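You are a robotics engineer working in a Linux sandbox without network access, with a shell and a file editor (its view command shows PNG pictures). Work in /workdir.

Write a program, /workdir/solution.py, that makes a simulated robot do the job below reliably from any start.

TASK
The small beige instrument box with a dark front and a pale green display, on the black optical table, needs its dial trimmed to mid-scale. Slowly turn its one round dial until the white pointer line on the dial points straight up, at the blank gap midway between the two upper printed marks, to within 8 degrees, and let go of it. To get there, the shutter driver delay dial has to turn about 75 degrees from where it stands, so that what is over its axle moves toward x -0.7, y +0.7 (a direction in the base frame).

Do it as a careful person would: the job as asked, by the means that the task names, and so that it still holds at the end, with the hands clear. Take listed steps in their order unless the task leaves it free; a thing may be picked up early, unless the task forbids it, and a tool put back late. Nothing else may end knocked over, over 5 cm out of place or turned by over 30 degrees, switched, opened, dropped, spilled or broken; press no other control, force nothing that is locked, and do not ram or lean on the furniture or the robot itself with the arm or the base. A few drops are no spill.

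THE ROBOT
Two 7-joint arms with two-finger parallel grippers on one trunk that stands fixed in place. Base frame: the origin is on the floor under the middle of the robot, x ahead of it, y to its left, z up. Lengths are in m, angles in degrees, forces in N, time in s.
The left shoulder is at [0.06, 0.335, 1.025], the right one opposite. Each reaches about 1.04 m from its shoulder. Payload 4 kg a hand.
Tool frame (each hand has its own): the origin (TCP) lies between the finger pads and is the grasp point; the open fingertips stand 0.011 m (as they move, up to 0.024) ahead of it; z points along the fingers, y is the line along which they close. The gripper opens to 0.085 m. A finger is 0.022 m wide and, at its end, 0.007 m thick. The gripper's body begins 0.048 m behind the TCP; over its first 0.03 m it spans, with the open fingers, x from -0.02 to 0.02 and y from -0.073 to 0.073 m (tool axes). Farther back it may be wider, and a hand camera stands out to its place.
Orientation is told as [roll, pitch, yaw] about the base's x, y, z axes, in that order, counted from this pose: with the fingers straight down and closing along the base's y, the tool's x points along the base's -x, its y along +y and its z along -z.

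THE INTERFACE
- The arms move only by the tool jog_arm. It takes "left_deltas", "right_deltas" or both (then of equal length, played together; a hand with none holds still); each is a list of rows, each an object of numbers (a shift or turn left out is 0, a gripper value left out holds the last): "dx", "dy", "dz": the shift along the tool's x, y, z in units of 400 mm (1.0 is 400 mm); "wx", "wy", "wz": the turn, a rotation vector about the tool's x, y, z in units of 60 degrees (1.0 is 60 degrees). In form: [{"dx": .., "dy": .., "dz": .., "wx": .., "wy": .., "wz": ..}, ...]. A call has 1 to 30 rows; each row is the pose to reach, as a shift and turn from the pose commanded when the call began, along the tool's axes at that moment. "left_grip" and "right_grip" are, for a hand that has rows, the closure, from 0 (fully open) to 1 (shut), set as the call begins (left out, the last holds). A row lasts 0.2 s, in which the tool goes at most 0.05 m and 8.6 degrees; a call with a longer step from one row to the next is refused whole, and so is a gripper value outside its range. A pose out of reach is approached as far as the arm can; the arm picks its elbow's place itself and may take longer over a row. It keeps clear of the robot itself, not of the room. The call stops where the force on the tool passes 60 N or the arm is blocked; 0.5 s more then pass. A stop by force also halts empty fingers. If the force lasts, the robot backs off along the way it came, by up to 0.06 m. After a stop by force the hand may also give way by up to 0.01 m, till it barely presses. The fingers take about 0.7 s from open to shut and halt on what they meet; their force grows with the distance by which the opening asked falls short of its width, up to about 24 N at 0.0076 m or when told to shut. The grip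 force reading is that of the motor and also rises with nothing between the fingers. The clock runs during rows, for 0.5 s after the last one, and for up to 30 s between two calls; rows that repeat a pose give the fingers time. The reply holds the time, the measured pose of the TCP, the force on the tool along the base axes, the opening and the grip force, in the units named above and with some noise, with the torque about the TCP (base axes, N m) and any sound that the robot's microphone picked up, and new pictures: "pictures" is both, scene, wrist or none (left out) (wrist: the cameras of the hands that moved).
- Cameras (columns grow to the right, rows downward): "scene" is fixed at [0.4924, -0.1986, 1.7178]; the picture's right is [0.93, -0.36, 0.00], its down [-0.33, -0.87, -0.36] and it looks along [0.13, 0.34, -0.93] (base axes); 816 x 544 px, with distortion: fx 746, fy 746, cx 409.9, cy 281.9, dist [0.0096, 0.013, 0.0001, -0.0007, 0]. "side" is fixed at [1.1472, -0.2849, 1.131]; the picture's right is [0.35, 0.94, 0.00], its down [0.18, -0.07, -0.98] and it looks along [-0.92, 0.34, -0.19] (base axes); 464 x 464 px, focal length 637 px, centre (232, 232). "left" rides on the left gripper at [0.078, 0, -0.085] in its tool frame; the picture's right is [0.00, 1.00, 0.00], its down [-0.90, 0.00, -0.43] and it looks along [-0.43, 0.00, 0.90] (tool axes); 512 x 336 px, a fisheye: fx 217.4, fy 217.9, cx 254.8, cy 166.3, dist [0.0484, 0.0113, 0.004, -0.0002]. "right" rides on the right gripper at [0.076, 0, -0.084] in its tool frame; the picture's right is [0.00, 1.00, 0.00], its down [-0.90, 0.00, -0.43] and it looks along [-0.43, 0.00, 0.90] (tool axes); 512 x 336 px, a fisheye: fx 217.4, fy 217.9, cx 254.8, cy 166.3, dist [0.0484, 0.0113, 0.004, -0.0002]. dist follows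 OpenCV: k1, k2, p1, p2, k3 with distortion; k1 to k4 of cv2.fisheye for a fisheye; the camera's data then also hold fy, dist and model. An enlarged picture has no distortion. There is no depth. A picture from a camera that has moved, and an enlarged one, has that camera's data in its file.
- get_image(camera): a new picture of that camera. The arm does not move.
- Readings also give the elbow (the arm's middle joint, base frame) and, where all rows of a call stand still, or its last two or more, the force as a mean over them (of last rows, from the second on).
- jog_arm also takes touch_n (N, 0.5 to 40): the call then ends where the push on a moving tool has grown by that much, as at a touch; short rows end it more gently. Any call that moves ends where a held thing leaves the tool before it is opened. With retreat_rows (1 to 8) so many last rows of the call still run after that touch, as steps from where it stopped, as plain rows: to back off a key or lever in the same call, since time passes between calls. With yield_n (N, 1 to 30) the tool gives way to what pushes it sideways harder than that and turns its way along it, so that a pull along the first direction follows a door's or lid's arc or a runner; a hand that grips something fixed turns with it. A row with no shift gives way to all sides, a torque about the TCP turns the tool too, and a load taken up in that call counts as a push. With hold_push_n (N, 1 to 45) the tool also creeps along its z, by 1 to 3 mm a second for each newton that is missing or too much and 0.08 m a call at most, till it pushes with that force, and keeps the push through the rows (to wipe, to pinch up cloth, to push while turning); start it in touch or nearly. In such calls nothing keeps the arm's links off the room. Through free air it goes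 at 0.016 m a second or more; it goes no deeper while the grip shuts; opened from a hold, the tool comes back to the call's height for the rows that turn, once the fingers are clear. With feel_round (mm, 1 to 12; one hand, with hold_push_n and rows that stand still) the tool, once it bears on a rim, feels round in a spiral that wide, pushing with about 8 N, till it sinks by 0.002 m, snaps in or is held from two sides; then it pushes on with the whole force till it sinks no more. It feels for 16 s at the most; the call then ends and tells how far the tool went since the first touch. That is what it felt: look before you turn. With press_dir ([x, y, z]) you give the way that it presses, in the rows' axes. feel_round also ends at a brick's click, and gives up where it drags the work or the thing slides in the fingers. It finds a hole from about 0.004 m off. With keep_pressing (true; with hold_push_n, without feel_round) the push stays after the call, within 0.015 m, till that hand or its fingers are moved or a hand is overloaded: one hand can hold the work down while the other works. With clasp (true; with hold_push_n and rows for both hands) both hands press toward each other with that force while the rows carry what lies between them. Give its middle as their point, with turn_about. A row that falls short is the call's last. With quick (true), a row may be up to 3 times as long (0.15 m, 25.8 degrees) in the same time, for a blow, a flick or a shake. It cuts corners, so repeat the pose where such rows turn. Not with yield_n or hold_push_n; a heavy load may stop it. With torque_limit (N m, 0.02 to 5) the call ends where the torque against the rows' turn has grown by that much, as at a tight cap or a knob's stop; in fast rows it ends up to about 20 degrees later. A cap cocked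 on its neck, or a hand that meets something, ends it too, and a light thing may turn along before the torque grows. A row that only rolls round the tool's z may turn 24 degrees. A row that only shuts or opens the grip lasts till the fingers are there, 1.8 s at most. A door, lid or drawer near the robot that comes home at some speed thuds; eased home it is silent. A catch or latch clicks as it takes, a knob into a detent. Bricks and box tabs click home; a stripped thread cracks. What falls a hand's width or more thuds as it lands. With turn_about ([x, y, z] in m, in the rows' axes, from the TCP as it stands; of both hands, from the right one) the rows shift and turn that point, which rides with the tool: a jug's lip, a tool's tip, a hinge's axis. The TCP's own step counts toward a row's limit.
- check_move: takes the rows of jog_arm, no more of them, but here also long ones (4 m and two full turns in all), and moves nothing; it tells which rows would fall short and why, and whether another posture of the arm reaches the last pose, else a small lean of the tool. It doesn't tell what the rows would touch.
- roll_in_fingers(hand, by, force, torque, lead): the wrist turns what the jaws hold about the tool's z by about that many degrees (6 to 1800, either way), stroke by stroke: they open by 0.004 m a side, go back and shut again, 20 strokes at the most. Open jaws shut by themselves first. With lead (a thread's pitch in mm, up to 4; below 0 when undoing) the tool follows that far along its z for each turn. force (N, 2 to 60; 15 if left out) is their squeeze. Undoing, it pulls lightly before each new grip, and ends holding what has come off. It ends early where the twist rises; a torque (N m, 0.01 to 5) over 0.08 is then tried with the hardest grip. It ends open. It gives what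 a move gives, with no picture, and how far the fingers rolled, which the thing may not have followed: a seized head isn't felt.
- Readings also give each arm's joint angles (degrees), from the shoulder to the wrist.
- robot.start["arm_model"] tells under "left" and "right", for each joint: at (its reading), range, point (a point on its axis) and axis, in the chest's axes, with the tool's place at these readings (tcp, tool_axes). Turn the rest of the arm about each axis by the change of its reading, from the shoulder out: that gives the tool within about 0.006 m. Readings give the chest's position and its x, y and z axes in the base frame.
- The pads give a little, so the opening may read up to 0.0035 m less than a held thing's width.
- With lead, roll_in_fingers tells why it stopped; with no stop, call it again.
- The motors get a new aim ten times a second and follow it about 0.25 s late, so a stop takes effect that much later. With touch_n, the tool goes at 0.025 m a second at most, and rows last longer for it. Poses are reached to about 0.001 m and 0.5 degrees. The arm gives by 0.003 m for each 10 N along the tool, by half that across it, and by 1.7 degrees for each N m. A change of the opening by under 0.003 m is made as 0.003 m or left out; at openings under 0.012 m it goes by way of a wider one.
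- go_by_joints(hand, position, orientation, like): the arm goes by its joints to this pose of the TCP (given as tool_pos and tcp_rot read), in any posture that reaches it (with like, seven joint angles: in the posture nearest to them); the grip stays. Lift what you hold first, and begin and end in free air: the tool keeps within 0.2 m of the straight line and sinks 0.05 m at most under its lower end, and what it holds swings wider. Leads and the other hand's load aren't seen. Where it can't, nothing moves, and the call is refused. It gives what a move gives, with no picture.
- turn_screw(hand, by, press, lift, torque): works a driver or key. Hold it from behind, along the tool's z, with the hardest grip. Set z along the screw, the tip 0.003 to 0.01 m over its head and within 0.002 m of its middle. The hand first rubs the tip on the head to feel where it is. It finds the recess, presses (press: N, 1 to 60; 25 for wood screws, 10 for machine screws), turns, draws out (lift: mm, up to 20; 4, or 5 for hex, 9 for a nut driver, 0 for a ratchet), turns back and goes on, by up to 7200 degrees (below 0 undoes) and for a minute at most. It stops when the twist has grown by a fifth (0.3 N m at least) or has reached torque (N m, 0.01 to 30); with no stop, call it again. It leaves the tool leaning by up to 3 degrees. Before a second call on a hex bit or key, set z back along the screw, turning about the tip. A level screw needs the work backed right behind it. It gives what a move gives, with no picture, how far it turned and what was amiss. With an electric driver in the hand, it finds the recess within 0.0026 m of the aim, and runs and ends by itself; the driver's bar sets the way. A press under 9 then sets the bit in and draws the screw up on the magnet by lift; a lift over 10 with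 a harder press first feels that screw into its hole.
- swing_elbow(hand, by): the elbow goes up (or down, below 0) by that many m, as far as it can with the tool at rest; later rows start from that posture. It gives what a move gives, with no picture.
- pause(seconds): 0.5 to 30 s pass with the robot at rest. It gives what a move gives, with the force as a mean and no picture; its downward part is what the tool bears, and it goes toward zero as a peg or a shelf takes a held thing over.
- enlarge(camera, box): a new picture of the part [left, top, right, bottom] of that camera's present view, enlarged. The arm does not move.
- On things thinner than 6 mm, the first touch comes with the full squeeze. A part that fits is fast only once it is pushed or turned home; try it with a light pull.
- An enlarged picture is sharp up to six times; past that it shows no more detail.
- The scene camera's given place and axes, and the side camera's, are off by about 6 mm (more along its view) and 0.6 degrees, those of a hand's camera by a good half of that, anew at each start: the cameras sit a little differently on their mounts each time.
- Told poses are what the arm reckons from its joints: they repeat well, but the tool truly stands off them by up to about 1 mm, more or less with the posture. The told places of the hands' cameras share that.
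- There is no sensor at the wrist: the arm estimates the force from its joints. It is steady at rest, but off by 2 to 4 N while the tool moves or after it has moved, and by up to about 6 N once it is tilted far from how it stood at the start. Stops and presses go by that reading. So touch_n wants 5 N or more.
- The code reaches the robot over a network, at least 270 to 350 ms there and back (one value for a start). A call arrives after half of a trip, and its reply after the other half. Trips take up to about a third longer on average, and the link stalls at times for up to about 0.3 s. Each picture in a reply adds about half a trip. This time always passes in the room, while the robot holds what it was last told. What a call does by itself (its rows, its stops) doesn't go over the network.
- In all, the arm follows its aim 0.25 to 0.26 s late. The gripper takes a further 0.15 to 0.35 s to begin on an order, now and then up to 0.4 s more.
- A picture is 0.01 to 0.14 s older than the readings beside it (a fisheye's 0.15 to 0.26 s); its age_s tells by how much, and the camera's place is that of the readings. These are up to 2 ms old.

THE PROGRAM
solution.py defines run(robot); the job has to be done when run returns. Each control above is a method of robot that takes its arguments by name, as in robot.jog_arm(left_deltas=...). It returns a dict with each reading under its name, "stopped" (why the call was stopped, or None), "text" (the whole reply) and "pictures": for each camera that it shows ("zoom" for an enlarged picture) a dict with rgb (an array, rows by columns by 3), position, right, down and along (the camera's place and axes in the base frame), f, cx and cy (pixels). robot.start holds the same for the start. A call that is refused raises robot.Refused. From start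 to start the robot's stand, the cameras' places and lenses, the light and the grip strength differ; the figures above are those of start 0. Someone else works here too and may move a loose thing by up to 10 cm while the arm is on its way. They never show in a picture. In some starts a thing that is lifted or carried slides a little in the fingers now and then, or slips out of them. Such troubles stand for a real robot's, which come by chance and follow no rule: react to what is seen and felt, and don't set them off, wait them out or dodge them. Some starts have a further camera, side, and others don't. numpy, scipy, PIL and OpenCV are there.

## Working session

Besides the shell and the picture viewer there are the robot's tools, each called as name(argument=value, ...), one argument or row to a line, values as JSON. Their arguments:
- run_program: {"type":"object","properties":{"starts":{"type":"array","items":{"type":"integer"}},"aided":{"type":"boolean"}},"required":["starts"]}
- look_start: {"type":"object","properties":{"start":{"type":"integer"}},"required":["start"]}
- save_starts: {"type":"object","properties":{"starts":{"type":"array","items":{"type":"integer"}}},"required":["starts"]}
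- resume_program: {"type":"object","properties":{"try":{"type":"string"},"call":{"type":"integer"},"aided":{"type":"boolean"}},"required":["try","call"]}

Start 0 reads:
clock: 0.0
left_tool_pos: [0.434, 0.1531, 1.0842]
left_tcp_rot: [-0.1, -0.1, 0.1]
left_contact_force: [0.0, 0.0, 0.0]
left_torque: [0.0, 0.0, 0.0]
left_opening: 0.0851
left_finger_force: 0.1
left_joint angles: [1.2, 16.8, -32.9, 82.4, 9.1, 83.3, 145.9]
left_elbow: [0.178, 0.3341, 1.429]
right_tool_pos: [0.4208, -0.1871, 1.1184]
right_tcp_rot: [0.0, -0.1, -0.1]
right_contact_force: [0.0, 0.0, 0.0]
right_torque: [0.0, 0.0, 0.0]
right_opening: 0.0851
right_finger_force: 0.1
right_joint angles: [-6.1, 12.9, -35.8, 81.1, 7.6, 88.3, 150.7]
right_elbow: [0.1492, -0.3461, 1.4359]
chest position: [-0.0001, 0.0001, 1.0248]
chest axes: [[1.0, 0.0, 0.0], [0.0, 1.0, 0.0], [0.0, 0.0, 1.0]]
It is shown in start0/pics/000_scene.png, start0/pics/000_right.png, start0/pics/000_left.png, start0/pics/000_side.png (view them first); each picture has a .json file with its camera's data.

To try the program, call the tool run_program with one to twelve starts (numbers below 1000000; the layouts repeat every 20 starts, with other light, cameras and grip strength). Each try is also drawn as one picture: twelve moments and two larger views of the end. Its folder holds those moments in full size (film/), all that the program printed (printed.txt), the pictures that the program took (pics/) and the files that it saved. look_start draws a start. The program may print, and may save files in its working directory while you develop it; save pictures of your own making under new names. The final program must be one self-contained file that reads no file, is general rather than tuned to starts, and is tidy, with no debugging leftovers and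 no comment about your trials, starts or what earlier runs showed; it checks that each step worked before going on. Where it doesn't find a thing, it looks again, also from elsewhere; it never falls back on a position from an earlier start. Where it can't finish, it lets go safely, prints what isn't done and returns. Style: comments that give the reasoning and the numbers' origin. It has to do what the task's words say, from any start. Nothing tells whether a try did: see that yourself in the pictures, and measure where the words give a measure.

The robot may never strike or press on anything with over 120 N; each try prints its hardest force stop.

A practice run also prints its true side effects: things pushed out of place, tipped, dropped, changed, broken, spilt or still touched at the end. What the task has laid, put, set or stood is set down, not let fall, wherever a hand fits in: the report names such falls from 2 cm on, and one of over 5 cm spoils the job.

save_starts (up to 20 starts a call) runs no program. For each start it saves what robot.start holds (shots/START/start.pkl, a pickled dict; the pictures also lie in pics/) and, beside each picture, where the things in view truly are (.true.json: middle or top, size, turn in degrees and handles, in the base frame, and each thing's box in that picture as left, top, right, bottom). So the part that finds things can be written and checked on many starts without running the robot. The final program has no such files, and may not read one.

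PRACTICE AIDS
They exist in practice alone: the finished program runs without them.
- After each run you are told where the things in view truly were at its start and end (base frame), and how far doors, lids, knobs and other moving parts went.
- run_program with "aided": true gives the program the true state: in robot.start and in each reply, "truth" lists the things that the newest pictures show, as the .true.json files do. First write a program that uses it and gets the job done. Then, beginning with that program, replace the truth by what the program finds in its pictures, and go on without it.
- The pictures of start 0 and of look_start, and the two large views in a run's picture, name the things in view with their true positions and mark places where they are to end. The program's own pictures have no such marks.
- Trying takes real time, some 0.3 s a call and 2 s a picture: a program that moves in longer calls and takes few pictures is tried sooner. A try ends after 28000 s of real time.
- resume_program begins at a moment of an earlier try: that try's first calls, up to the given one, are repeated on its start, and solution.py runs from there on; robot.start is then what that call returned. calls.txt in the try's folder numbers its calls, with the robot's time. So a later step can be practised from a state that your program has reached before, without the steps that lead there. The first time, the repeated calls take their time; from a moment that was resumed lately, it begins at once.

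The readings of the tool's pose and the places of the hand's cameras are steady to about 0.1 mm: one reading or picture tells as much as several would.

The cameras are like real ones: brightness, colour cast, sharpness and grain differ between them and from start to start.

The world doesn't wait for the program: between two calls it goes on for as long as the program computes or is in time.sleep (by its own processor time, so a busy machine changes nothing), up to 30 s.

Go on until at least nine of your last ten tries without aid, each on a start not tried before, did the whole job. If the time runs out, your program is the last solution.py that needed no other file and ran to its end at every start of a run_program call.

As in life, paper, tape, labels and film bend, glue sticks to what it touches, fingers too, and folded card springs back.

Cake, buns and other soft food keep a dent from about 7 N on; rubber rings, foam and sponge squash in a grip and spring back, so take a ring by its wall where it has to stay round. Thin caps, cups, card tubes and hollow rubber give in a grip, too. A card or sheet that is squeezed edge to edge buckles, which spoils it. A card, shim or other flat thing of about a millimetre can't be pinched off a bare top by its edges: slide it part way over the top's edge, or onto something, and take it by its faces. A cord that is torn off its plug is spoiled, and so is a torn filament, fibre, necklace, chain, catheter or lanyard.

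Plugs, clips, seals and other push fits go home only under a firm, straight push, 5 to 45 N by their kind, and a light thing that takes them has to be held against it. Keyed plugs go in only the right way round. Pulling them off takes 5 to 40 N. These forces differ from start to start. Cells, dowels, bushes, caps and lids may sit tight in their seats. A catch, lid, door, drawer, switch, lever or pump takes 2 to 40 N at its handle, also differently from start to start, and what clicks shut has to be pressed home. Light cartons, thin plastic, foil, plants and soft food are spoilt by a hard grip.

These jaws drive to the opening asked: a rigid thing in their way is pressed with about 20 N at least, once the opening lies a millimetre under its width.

```bash
cd /workdir; ls -R . | head -50; cat start0/pics/*.json
```

```text
.:
pics
start0

./pics:

./start0:
pics

./start0/pics:
000_left.json
000_left.png
000_right.json
000_right.png
000_scene.json
000_scene.png
000_side.json
000_side.png
{"position": [0.3554, 0.152, 1.1697], "right": [-0.0004, 1.0, -0.0005], "down": [0.9019, 0.0007, 0.4321], "along": [0.4321, -0.0002, -0.9019], "f": 217.4, "cx": 254.8, "cy": 166.3, "fy": 217.9, "dist": [0.0484, 0.0113, 0.004, -0.0002], "model": "fisheye", "age_s": 0.227}{"position": [0.3449, -0.1866, 1.2026], "right": [0.0025, 1.0, 0.0003], "down": [0.9013, -0.0025, 0.4331], "along": [0.4331, -0.0009, -0.9013], "f": 217.4, "cx": 254.8, "cy": 166.3, "fy": 217.9, "dist": [0.0484, 0.0113, 0.004, -0.0002], "model": "fisheye", "age_s": 0.186}{"position": [0.4924, -0.1986, 1.7178], "right": [0.9348, -0.3552, 0.0], "down": [-0.3314, -0.8722, -0.3599], "along": [0.1278, 0.3364, -0.933], "f": 746.0, "cx": 409.9, "cy": 281.9, "fy": 746.0, "dist": [0.0096, 0.013, 0.0001, -0.0007, 0], "model": "radial",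 "age_s": 0.024}{"position": [1.1472, -0.2849, 1.131], "right": [0.3517, 0.9361, 0.0], "down": [0.1824, -0.0685, -0.9808], "along": [-0.9182, 0.3449, -0.1949], "f": 637.4, "cx": 232.0, "cy": 232.0, "age_s": 0.027}
```

View /workdir/start0/pics/000_scene.png

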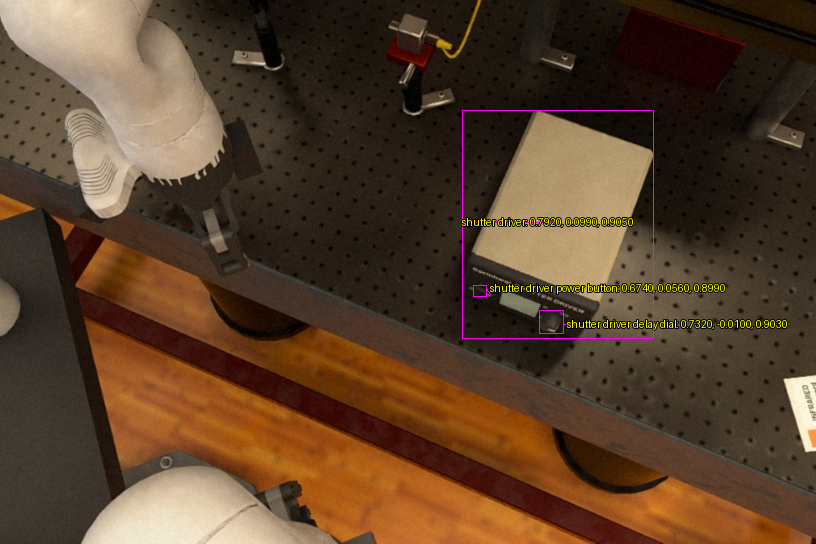

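View /workdir/start0/pics/000_right.png

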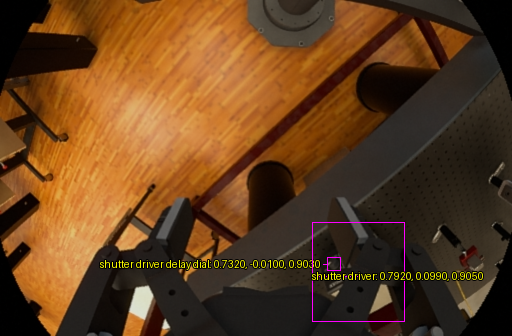

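View /workdir/start0/pics/000_left.png

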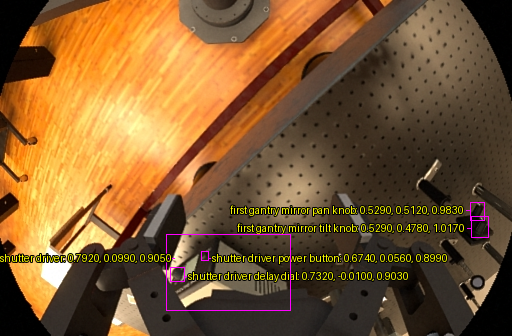

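View /workdir/start0/pics/000_side.png

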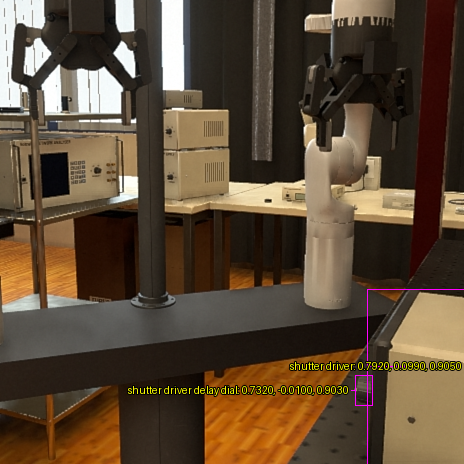

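save_starts(
  starts=[0,1,2,3,4,5,6,7,8,9,10,11,12,13,14,15,16,17,18,19],
)

```text
shots/0: start.pkl, pics/000_scene.true.json, pics/000_right.true.json, pics/000_left.true.json, pics/000_side.true.json
shots/1: start.pkl, pics/000_scene.true.json, pics/000_right.true.json, pics/000_left.true.json, pics/000_side.true.json
shots/2: start.pkl, pics/000_scene.true.json, pics/000_right.true.json, pics/000_left.true.json, pics/000_side.true.json
shots/3: start.pkl, pics/000_scene.true.json, pics/000_right.true.json, pics/000_left.true.json, pics/000_side.true.json
shots/4: start.pkl, pics/000_scene.true.json, pics/000_right.true.json, pics/000_left.true.json, pics/000_side.true.json
shots/5: start.pkl, pics/000_scene.true.json, pics/000_right.true.json, pics/000_left.true.json, pics/000_side.true.json
shots/6: start.pkl, pics/000_scene.true.json, pics/000_right.true.json, pics/000_left.true.json, pics/000_side.true.json
shots/7: start.pkl, pics/000_scene.true.json, pics/000_right.true.json, pics/000_left.true.json, pics/000_side.true.json
shots/8: start.pkl, pics/000_scene.true.json, pics/000_right.true.json, pics/000_left.true.json, pics/000_side.true.json
shots/9: start.pkl, pics/000_scene.true.json, pics/000_right.true.json, pics/000_left.true.json, pics/000_side.true.json
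shots/10: start.pkl, pics/000_scene.true.json, pics/000_right.true.json, pics/000_left.true.json, pics/000_side.true.json
shots/11: start.pkl, pics/000_scene.true.json, pics/000_right.true.json, pics/000_left.true.json, pics/000_side.true.json
shots/12: start.pkl, pics/000_scene.true.json, pics/000_right.true.json, pics/000_left.true.json, pics/000_side.true.json
shots/13: start.pkl, pics/000_scene.true.json, pics/000_right.true.json, pics/000_left.true.json, pics/000_side.true.json
shots/14: start.pkl, pics/000_scene.true.json, pics/000_right.true.json, pics/000_left.true.json, pics/000_side.true.json
shots/15: start.pkl, pics/000_scene.true.json, pics/000_right.true.json, pics/000_left.true.json, pics/000_side.true.json
shots/16: start.pkl, pics/000_scene.true.json, pics/000_right.true.json, pics/000_left.true.json, pics/000_side.true.json
shots/17: start.pkl, pics/000_scene.true.json, pics/000_right.true.json, pics/000_left.true.json, pics/000_side.true.json
shots/18: start.pkl, pics/000_scene.true.json, pics/000_right.true.json, pics/000_left.true.json, pics/000_side.true.json
shots/19: start.pkl, pics/000_scene.true.json, pics/000_right.true.json, pics/000_left.true.json, pics/000_side.true.json
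```

```bash
cd /workdir; ls shots/0 shots/0/pics; cat shots/0/pics/000_scene.true.json; python3 -c "
import pickle
s=pickle.load(open('shots/0/start.pkl','rb'))
for k,v in s.items():
    if k=='pictures':
        for c,p in v.items(): print(c,{a:(b if a!='rgb' else b.shape) for a,b in p.items()})
    else: print(k,':',v)
"; python3 --version; nproc; pip list 2>/dev/null
```

```text
shots/0:
pics
start.pkl

shots/0/pics:
000_left.json
000_left.png
000_left.true.json
000_right.json
000_right.png
000_right.true.json
000_scene.json
000_scene.png
000_scene.true.json
000_side.json
000_side.png
000_side.true.json
{"time_s": 0.0, "things": [{"name": "shutter driver delay dial", "centre": [0.732, -0.01, 0.903], "handles": [[0.731, -0.011, 0.903]], "moves": "turns", "axis": [0.71, 0.71, 0.0], "pivot": [0.739, -0.004, 0.903], "now": 165.0, "shut_open": [0.0, 180.0], "box": [539, 310, 563, 333]}, {"name": "shutter driver power button", "centre": [0.674, 0.056, 0.899], "handles": [[0.672, 0.054, 0.899]], "moves": "slides", "axis": [0.71, 0.71, 0.0], "now": -0.0, "shut_open": [0.0, 0.002], "box": [473, 285, 486, 296]}, {"name": "first gantry mirror tilt knob", "centre": [0.529, 0.478, 1.017], "handles": [[0.528, 0.478, 1.017]], "moves": "turns", "axis": [1.0, 0.0, 0.0], "pivot": [0.54, 0.478, 1.017], "now": 0.0, "shut_open": [-180.0, 180.0]}, {"name": "first gantry mirror pan knob", "centre": [0.529, 0.512, 0.983], "handles": [[0.528, 0.512, 0.983]], "moves": "turns", "axis": [1.0, 0.0, 0.0], "pivot": [0.54, 0.512, 0.983], "now": -0.0, "shut_open": [-180.0, 180.0]}, {"name": "shutter driver", "centre": [0.792, 0.099, 0.905], "size": [0.15, 0.22, 0.11], "yaw": -45.0, "tilt": 0, "foot_top_z": [0.85, 0.96], "box": [462, 110, 653, 338]}]}stopped : None
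text : clock: 0.0
left_tool_pos: [0.434, 0.1531, 1.0842]
left_tcp_rot: [-0.1, -0.1, 0.1]
left_contact_force: [0.0, 0.0, 0.0]
left_torque: [0.0, 0.0, 0.0]
left_opening: 0.0851
left_finger_force: 0.1
left_joint angles: [1.2, 16.8, -32.9, 82.4, 9.1, 83.3, 145.9]
left_elbow: [0.178, 0.3341, 1.429]
right_tool_pos: [0.4208, -0.1871, 1.1184]
right_tcp_rot: [0.0, -0.1, -0.1]
right_contact_force: [0.0, 0.0, 0.0]
right_torque: [0.0, 0.0, 0.0]
right_opening: 0.0851
right_finger_force: 0.1
right_joint angles: [-6.1, 12.9, -35.8, 81.1, 7.6, 88.3, 150.7]
right_elbow: [0.1492, -0.3461, 1.4359]
chest position: [-0.0001, 0.0001, 1.0248]
chest axes: [[1.0, 0.0, 0.0], [0.0, 1.0, 0.0], [0.0, 0.0, 1.0]]
clock : 0.0
left_tool_pos : [0.434, 0.1531, 1.0842]
left_tcp_rot : [-0.1, -0.1, 0.1]
left_contact_force : [0.0, 0.0, 0.0]
left_torque : [0.0, 0.0, 0.0]
left_opening : 0.0851
left_finger_force : 0.1
left_joint angles : [1.2, 16.8, -32.9, 82.4, 9.1, 83.3, 145.9]
left_elbow : [0.178, 0.3341, 1.429]
right_tool_pos : [0.4208, -0.1871, 1.1184]
right_tcp_rot : [0.0, -0.1, -0.1]
right_contact_force : [0.0, 0.0, 0.0]
right_torque : [0.0, 0.0, 0.0]
right_opening : 0.0851
right_finger_force : 0.1
right_joint angles : [-6.1, 12.9, -35.8, 81.1, 7.6, 88.3, 150.7]
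right_elbow : [0.1492, -0.3461, 1.4359]
chest position : [-0.0001, 0.0001, 1.0248]
chest axes : [[1.0, 0.0, 0.0], [0.0, 1.0, 0.0], [0.0, 0.0, 1.0]]
scene {'position': array([ 0.4924, -0.1986,  1.7178]), 'right': array([ 0.9348, -0.3552,  0.    ]), 'down': array([-0.3314, -0.8722, -0.3599]), 'along': array([ 0.1278,  0.3364, -0.933 ]), 'f': 746.0, 'cx': 409.9, 'cy': 281.9, 'fy': 746.0, 'dist': array([ 0.0096,  0.013 ,  0.0001, -0.0007,  0.    ]), 'model': 'radial', 'age_s': 0.024, 'rgb': (544, 816, 3)}
right {'position': array([ 0.3449, -0.1866,  1.2026]), 'right': array([2.5e-03, 1.0e+00, 3.0e-04]), 'down': array([ 0.9013, -0.0025,  0.4331]), 'along': array([ 4.331e-01, -9.000e-04, -9.013e-01]), 'f': 217.4, 'cx': 254.8, 'cy': 166.3, 'fy': 217.9, 'dist': array([ 0.0484,  0.0113,  0.004 , -0.0002]), 'model': 'fisheye', 'age_s': 0.186, 'rgb': (336, 512, 3)}
left {'position': array([0.3554, 0.152 , 1.1697]), 'right': array([-4.e-04,  1.e+00, -5.e-04]), 'down': array([9.019e-01, 7.000e-04, 4.321e-01]), 'along': array([ 4.321e-01, -2.000e-04, -9.019e-01]), 'f': 217.4, 'cx': 254.8, 'cy': 166.3, 'fy': 217.9, 'dist': array([ 0.0484,  0.0113,  0.004 , -0.0002]), 'model': 'fisheye', 'age_s': 0.227, 'rgb': (336, 512, 3)}
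side {'position': array([ 1.1472, -0.2849,  1.131 ]), 'right': array([0.3517, 0.9361, 0.    ]), 'down': array([ 0.1824, -0.0685, -0.9808]), 'along': array([-0.9182,  0.3449, -0.1949]), 'f': 637.4, 'cx': 232.0, 'cy': 232.0, 'age_s': 0.027, 'rgb': (464, 464, 3)}
arm_model : {'left': {'at': [1.2, 16.79, -32.91, 82.44, 9.07, 83.32, 145.92], 'range': [[-175.0, 175.0], [-126.0, 126.0], [-175.0, 175.0], [2.0, 145.0], [-175.0, 175.0], [-117.0, 117.0], [-175.0, 175.0]], 'point': [[0.06, 0.33, -0.1284], [0.0601, 0.3354, 0.0], [0.121, 0.3405, 0.2014], [0.1783, 0.3339, 0.4038], [0.3465, 0.2128, 0.381], [0.4336, 0.1537, 0.3689], [0.4338, 0.1534, 0.2014]], 'axis': [[0.0, 0.0, -1.0], [0.021, 0.9998, 0.0], [0.2888, -0.0061, 0.9574], [0.5376, 0.8285, -0.1569], [0.8233, -0.5559, -0.1144], [0.5596, 0.8288, -0.0003], [0.0014, -0.0013, -1.0]], 'slides': [False, False, False, False, False, False, False], 'tcp': [0.434, 0.1532, 0.0594], 'tool_axes': [[-1.0, -0.0009, -0.0014], [-0.0009, 1.0, -0.0013], [0.0014, -0.0013, -1.0]]}, 'right': {'at': [-6.1, 12.87, -35.78, 81.12, 7.57, 88.27, 150.66], 'range': [[-175.0, 175.0], [-126.0, 126.0], [-175.0, 175.0], [2.0, 145.0], [-175.0, 175.0], [-117.0, 117.0], [-175.0, 175.0]], 'point': [[0.06, -0.33, -0.1284], [0.0594, -0.3353, 0.0], [0.1054, -0.3467, 0.2051], [0.1489, -0.3461, 0.411], [0.3277, -0.2389, 0.406], [0.4201, -0.1871, 0.403], [0.4204, -0.187, 0.2355]], 'axis': [[0.0, 0.0, 1.0], [0.1062, 0.9943, 0.0], [-0.2216, 0.0237, -0.9749], [-0.4805, 0.8673, 0.1303], [-0.8726, -0.4877, 0.0282], [-0.4879, 0.8729, -0.0015], [-0.0025, 0.0003, 1.0]], 'slides': [False, False, False, False, False, False, False], 'tcp': [0.4208, -0.1871, 0.0935], 'tool_axes': [[-1.0, 0.0023, -0.0025], [0.0023, 1.0, -0.0003], [0.0025, -0.0003, -1.0]]}}
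Python 3.13.15
2
```

```bash
cd /workdir; python3 -c "
import pickle,json,numpy as np
for i in range(20):
    s=pickle.load(open(f'shots/{i}/start.pkl','rb'))
    t=json.load(open(f'shots/{i}/pics/000_scene.true.json'))
    d={x['name']:x for x in t['things']}
    k=d.get('shutter driver delay dial');b=d.get('shutter driver')
    print(i,list(s['pictures']),k and (k['centre'],k['axis'],k['now'],k['shut_open'],k.get('box')),b and (b['centre'],b['yaw'],b['size'],b['foot_top_z']))
    print('    ',s['left_tool_pos'],s['right_tool_pos'],s['pictures']['scene']['position'],s['pictures']['scene']['along'],s['chest position'],[n for n in d if 'shutter' not in n])
import cv2,scipy;print(cv2.__version__,scipy.__version__)
from PIL import Image
for n in range(2):
    W=Image.new('RGB',(816*3,544*4))
    for j in range(10):
        i=n*10+j
        s=pickle.load(open(f'shots/{i}/start.pkl','rb'))
        W.paste(Image.fromarray(s['pictures']['scene']['rgb']),(816*(j%3),544*(j//3)))
    W.save(f'm{n}.png')
"
```

```text
0 ['scene', 'right', 'left', 'side'] ([0.732, -0.01, 0.903], [0.71, 0.71, 0.0], 165.0, [0.0, 180.0], [539, 310, 563, 333]) ([0.792, 0.099, 0.905], -45.0, [0.15, 0.22, 0.11], [0.85, 0.96])
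     [0.434, 0.1531, 1.0842] [0.4208, -0.1871, 1.1184] [ 0.4924 -0.1986  1.7178] [ 0.1278  0.3364 -0.933 ] [-0.0001, 0.0001, 1.0248] ['first gantry mirror tilt knob', 'first gantry mirror pan knob']
1 ['scene', 'right', 'left', 'side'] ([0.803, -0.01, 0.903], [0.71, 0.71, 0.0], 165.0, [0.0, 180.0], [395, 240, 416, 263]) None
     [0.4087, 0.209, 1.1191] [0.4276, -0.1693, 1.0594] [0.4547 0.0054 1.7839] [ 0.3175 -0.0217 -0.948 ] [-0.0001, 0.0001, 1.0249] ['first gantry mirror tilt knob', 'first gantry mirror pan knob']
2 ['scene', 'right', 'left', 'side'] ([0.803, 0.06, 0.903], [0.71, 0.71, 0.0], 165.0, [0.0, 180.0], [535, 399, 560, 425]) None
     [0.4245, 0.1776, 1.1007] [0.4469, -0.1092, 1.0871] [ 0.6981 -0.1765  1.7037] [-0.0912  0.4003 -0.9118] [0.0001, -0.0001, 1.0248] ['first gantry mirror tilt knob']
3 ['scene', 'right', 'left', 'side'] ([0.768, 0.025, 0.903], [0.71, 0.71, 0.0], 165.0, [0.0, 180.0], [285, 269, 305, 289]) ([0.827, 0.134, 0.905], -45.0, [0.15, 0.22, 0.11], [0.85, 0.96])
     [0.4234, 0.1793, 1.0827] [0.4234, -0.18, 1.1095] [2.0860e-01 8.0000e-04 1.7005e+00] [ 0.541  -0.1277 -0.8313] [0.0002, -0.0001, 1.025] ['first gantry mirror tilt knob', 'first gantry mirror pan knob']
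4 ['scene', 'right', 'left', 'side'] ([0.732, -0.01, 0.903], [0.71, 0.71, 0.0], 165.0, [0.0, 180.0], [280, 279, 301, 300]) ([0.792, 0.099, 0.905], -45.0, [0.15, 0.22, 0.11], [0.85, 0.96])
     [0.5052, 0.2, 1.0371] [0.4232, -0.1795, 1.1145] [0.2423 0.0219 1.6824] [ 0.4931 -0.1863 -0.8498] [0.0001, 0.0001, 1.0249] ['first gantry mirror tilt knob', 'first gantry mirror pan knob']
5 ['scene', 'right', 'left', 'side'] ([0.803, -0.01, 0.903], [0.71, 0.71, 0.0], 165.0, [0.0, 180.0], [553, 399, 578, 425]) None
     [0.4346, 0.1503, 1.126] [0.515, -0.1737, 1.0446] [ 0.6491 -0.1989  1.7119] [-0.0239  0.375  -0.9267] [-0.0, 0.0, 1.0248] ['first gantry mirror tilt knob', 'first gantry mirror pan knob']
6 ['scene', 'right', 'left', 'side'] ([0.803, 0.06, 0.903], [0.71, 0.71, 0.0], 165.0, [0.0, 180.0], [544, 403, 569, 428]) None
     [0.4238, 0.1783, 1.1369] [0.5128, -0.1819, 1.0473] [ 0.696  -0.1502  1.7146] [-0.0978  0.3786 -0.9204] [-0.0002, -0.0, 1.0246] ['first gantry mirror tilt knob']
7 ['scene', 'right', 'left', 'side'] ([0.768, 0.025, 0.903], [0.71, 0.71, 0.0], 165.0, [0.0, 180.0], [442, 207, 465, 228]) None
     [0.4166, 0.1944, 1.0893] [0.4372, -0.1415, 1.0628] [ 0.5461 -0.0248  1.7535] [ 0.1525  0.0708 -0.9858] [-0.0, 0.0002, 1.0248] ['first gantry mirror tilt knob', 'first gantry mirror pan knob']
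8 ['scene', 'right', 'left', 'side'] ([0.732, -0.01, 0.903], [0.71, 0.71, 0.0], 165.0, [0.0, 180.0], [384, 232, 406, 255]) ([0.792, 0.099, 0.905], -45.0, [0.15, 0.22, 0.11], [0.85, 0.96])
     [0.4254, 0.1743, 1.1067] [0.4305, -0.1625, 1.1293] [0.4142 0.0285 1.7352] [ 0.2976 -0.0595 -0.9528] [-0.0002, 0.0, 1.0247] ['first gantry mirror tilt knob', 'first gantry mirror pan knob']
9 ['scene', 'right', 'left', 'side'] ([0.803, -0.01, 0.903], [0.71, 0.71, 0.0], 165.0, [0.0, 180.0], [507, 456, 530, 481]) None
     [0.412, 0.2041, 1.0867] [0.4352, -0.1485, 1.1331] [ 0.7505 -0.181   1.7167] [-0.1607  0.3669 -0.9163] [-0.0, 0.0001, 1.0249] ['first gantry mirror tilt knob', 'first gantry mirror pan knob']
10 ['scene', 'right', 'left', 'side'] ([0.803, 0.06, 0.903], [0.71, 0.71, 0.0], 165.0, [0.0, 180.0], [388, 200, 411, 223]) None
     [0.4602, 0.2887, 1.0934] [0.444, -0.1184, 1.1049] [0.5824 0.0523 1.775 ] [ 0.1473 -0.003  -0.9891] [-0.0, 0.0001, 1.0248] ['first gantry mirror tilt knob', 'first gantry mirror pan knob']
11 ['scene', 'right', 'left', 'side'] ([0.768, 0.025, 0.903], [0.71, 0.71, 0.0], 165.0, [0.0, 180.0], [549, 301, 574, 323]) ([0.827, 0.134, 0.905], -45.0, [0.15, 0.22, 0.11], [0.85, 0.96])
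     [0.4244, 0.1771, 1.0609] [0.4202, -0.1864, 1.1142] [ 0.5267 -0.1421  1.749 ] [ 0.0974  0.2799 -0.9551] [0.0001, -0.0001, 1.0249] ['first gantry mirror tilt knob', 'first gantry mirror pan knob']
12 ['scene', 'right', 'left', 'side'] ([0.732, -0.01, 0.903], [0.71, 0.71, 0.0], 165.0, [0.0, 180.0], [412, 260, 434, 283]) ([0.792, 0.099, 0.905], -45.0, [0.15, 0.22, 0.11], [0.85, 0.96])
     [0.4408, 0.1304, 1.0497] [0.4736, -0.2655, 1.0844] [ 0.3228 -0.0707  1.7189] [ 0.4235  0.0935 -0.9011] [-0.0, 0.0002, 1.0249] ['first gantry mirror tilt knob', 'first gantry mirror pan knob']
13 ['scene', 'right', 'left', 'side'] ([0.803, -0.01, 0.903], [0.71, 0.71, 0.0], 165.0, [0.0, 180.0], [539, 397, 563, 422]) None
     [0.4404, 0.1318, 1.1264] [0.4107, -0.2053, 1.0929] [ 0.6651 -0.1069  1.7577] [-0.0484  0.2394 -0.9697] [0.0001, -0.0002, 1.0248] ['first gantry mirror tilt knob', 'first gantry mirror pan knob']
14 ['scene', 'right', 'left', 'side'] ([0.803, 0.06, 0.903], [0.71, 0.71, 0.0], 165.0, [0.0, 180.0], [402, 487, 425, 509]) ([0.863, 0.17, 0.905], -45.0, [0.15, 0.22, 0.11], [0.85, 0.96])
     [0.476, 0.2619, 1.0869] [0.4271, -0.1693, 1.1062] [ 0.6652 -0.0101  1.7672] [-0.094  -0.0471 -0.9945] [-0.0002, 0.0001, 1.0248] ['first gantry mirror tilt knob', 'first gantry mirror pan knob']
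15 ['scene', 'right', 'left', 'side'] ([0.768, 0.025, 0.903], [0.71, 0.71, 0.0], 165.0, [0.0, 180.0], [514, 420, 537, 446]) None
     [0.4265, 0.1725, 1.143] [0.4258, -0.1739, 1.133] [ 0.6607 -0.0944  1.7358] [-0.0806  0.2829 -0.9558] [-0.0001, -0.0001, 1.0248] ['first gantry mirror tilt knob', 'first gantry mirror pan knob']
16 ['scene', 'right', 'left', 'side'] ([0.803, 0.06, 0.903], [0.71, 0.71, 0.0], 165.0, [0.0, 180.0], [559, 317, 582, 338]) ([0.863, 0.17, 0.905], -45.0, [0.15, 0.22, 0.11], [0.85, 0.96])
     [0.4598, 0.2903, 1.045] [0.4446, -0.1162, 1.0692] [ 0.5614 -0.0843  1.7599] [ 0.0984  0.2797 -0.955 ] [0.0002, -0.0, 1.0248] ['first gantry mirror tilt knob', 'first gantry mirror pan knob']
17 ['scene', 'right', 'left', 'side'] ([0.768, 0.025, 0.903], [0.71, 0.71, 0.0], 165.0, [0.0, 180.0], [407, 243, 429, 265]) ([0.827, 0.134, 0.905], -45.0, [0.15, 0.22, 0.11], [0.85, 0.96])
     [0.4787, 0.2572, 1.0641] [0.4343, -0.1494, 1.0743] [ 0.3836 -0.0029  1.7473] [ 0.3788  0.0343 -0.9248] [-0.0001, -0.0, 1.0248] ['first gantry mirror tilt knob', 'first gantry mirror pan knob']
18 ['scene', 'right', 'left', 'side'] ([0.768, 0.025, 0.903], [0.71, 0.71, 0.0], 165.0, [0.0, 180.0], [381, 214, 403, 237]) ([0.827, 0.134, 0.905], -45.0, [0.15, 0.22, 0.11], [0.85, 0.96])
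     [0.5095, 0.1892, 1.0483] [0.4228, -0.181, 1.0716] [0.4834 0.0478 1.7452] [ 0.2466 -0.0436 -0.9681] [0.0002, 0.0002, 1.0248] ['first gantry mirror tilt knob', 'first gantry mirror pan knob']
19 ['scene', 'right', 'left', 'side'] ([0.768, 0.025, 0.903], [0.71, 0.71, 0.0], 165.0, [0.0, 180.0], [360, 237, 380, 259]) None
     [0.4057, 0.2165, 1.1] [0.4385, -0.1386, 1.1254] [0.4445 0.0982 1.7585] [ 0.2934 -0.1178 -0.9487] [0.0001, -0.0002, 1.0249] ['first gantry mirror tilt knob', 'first gantry mirror pan knob']
4.12.0 1.16.1
```

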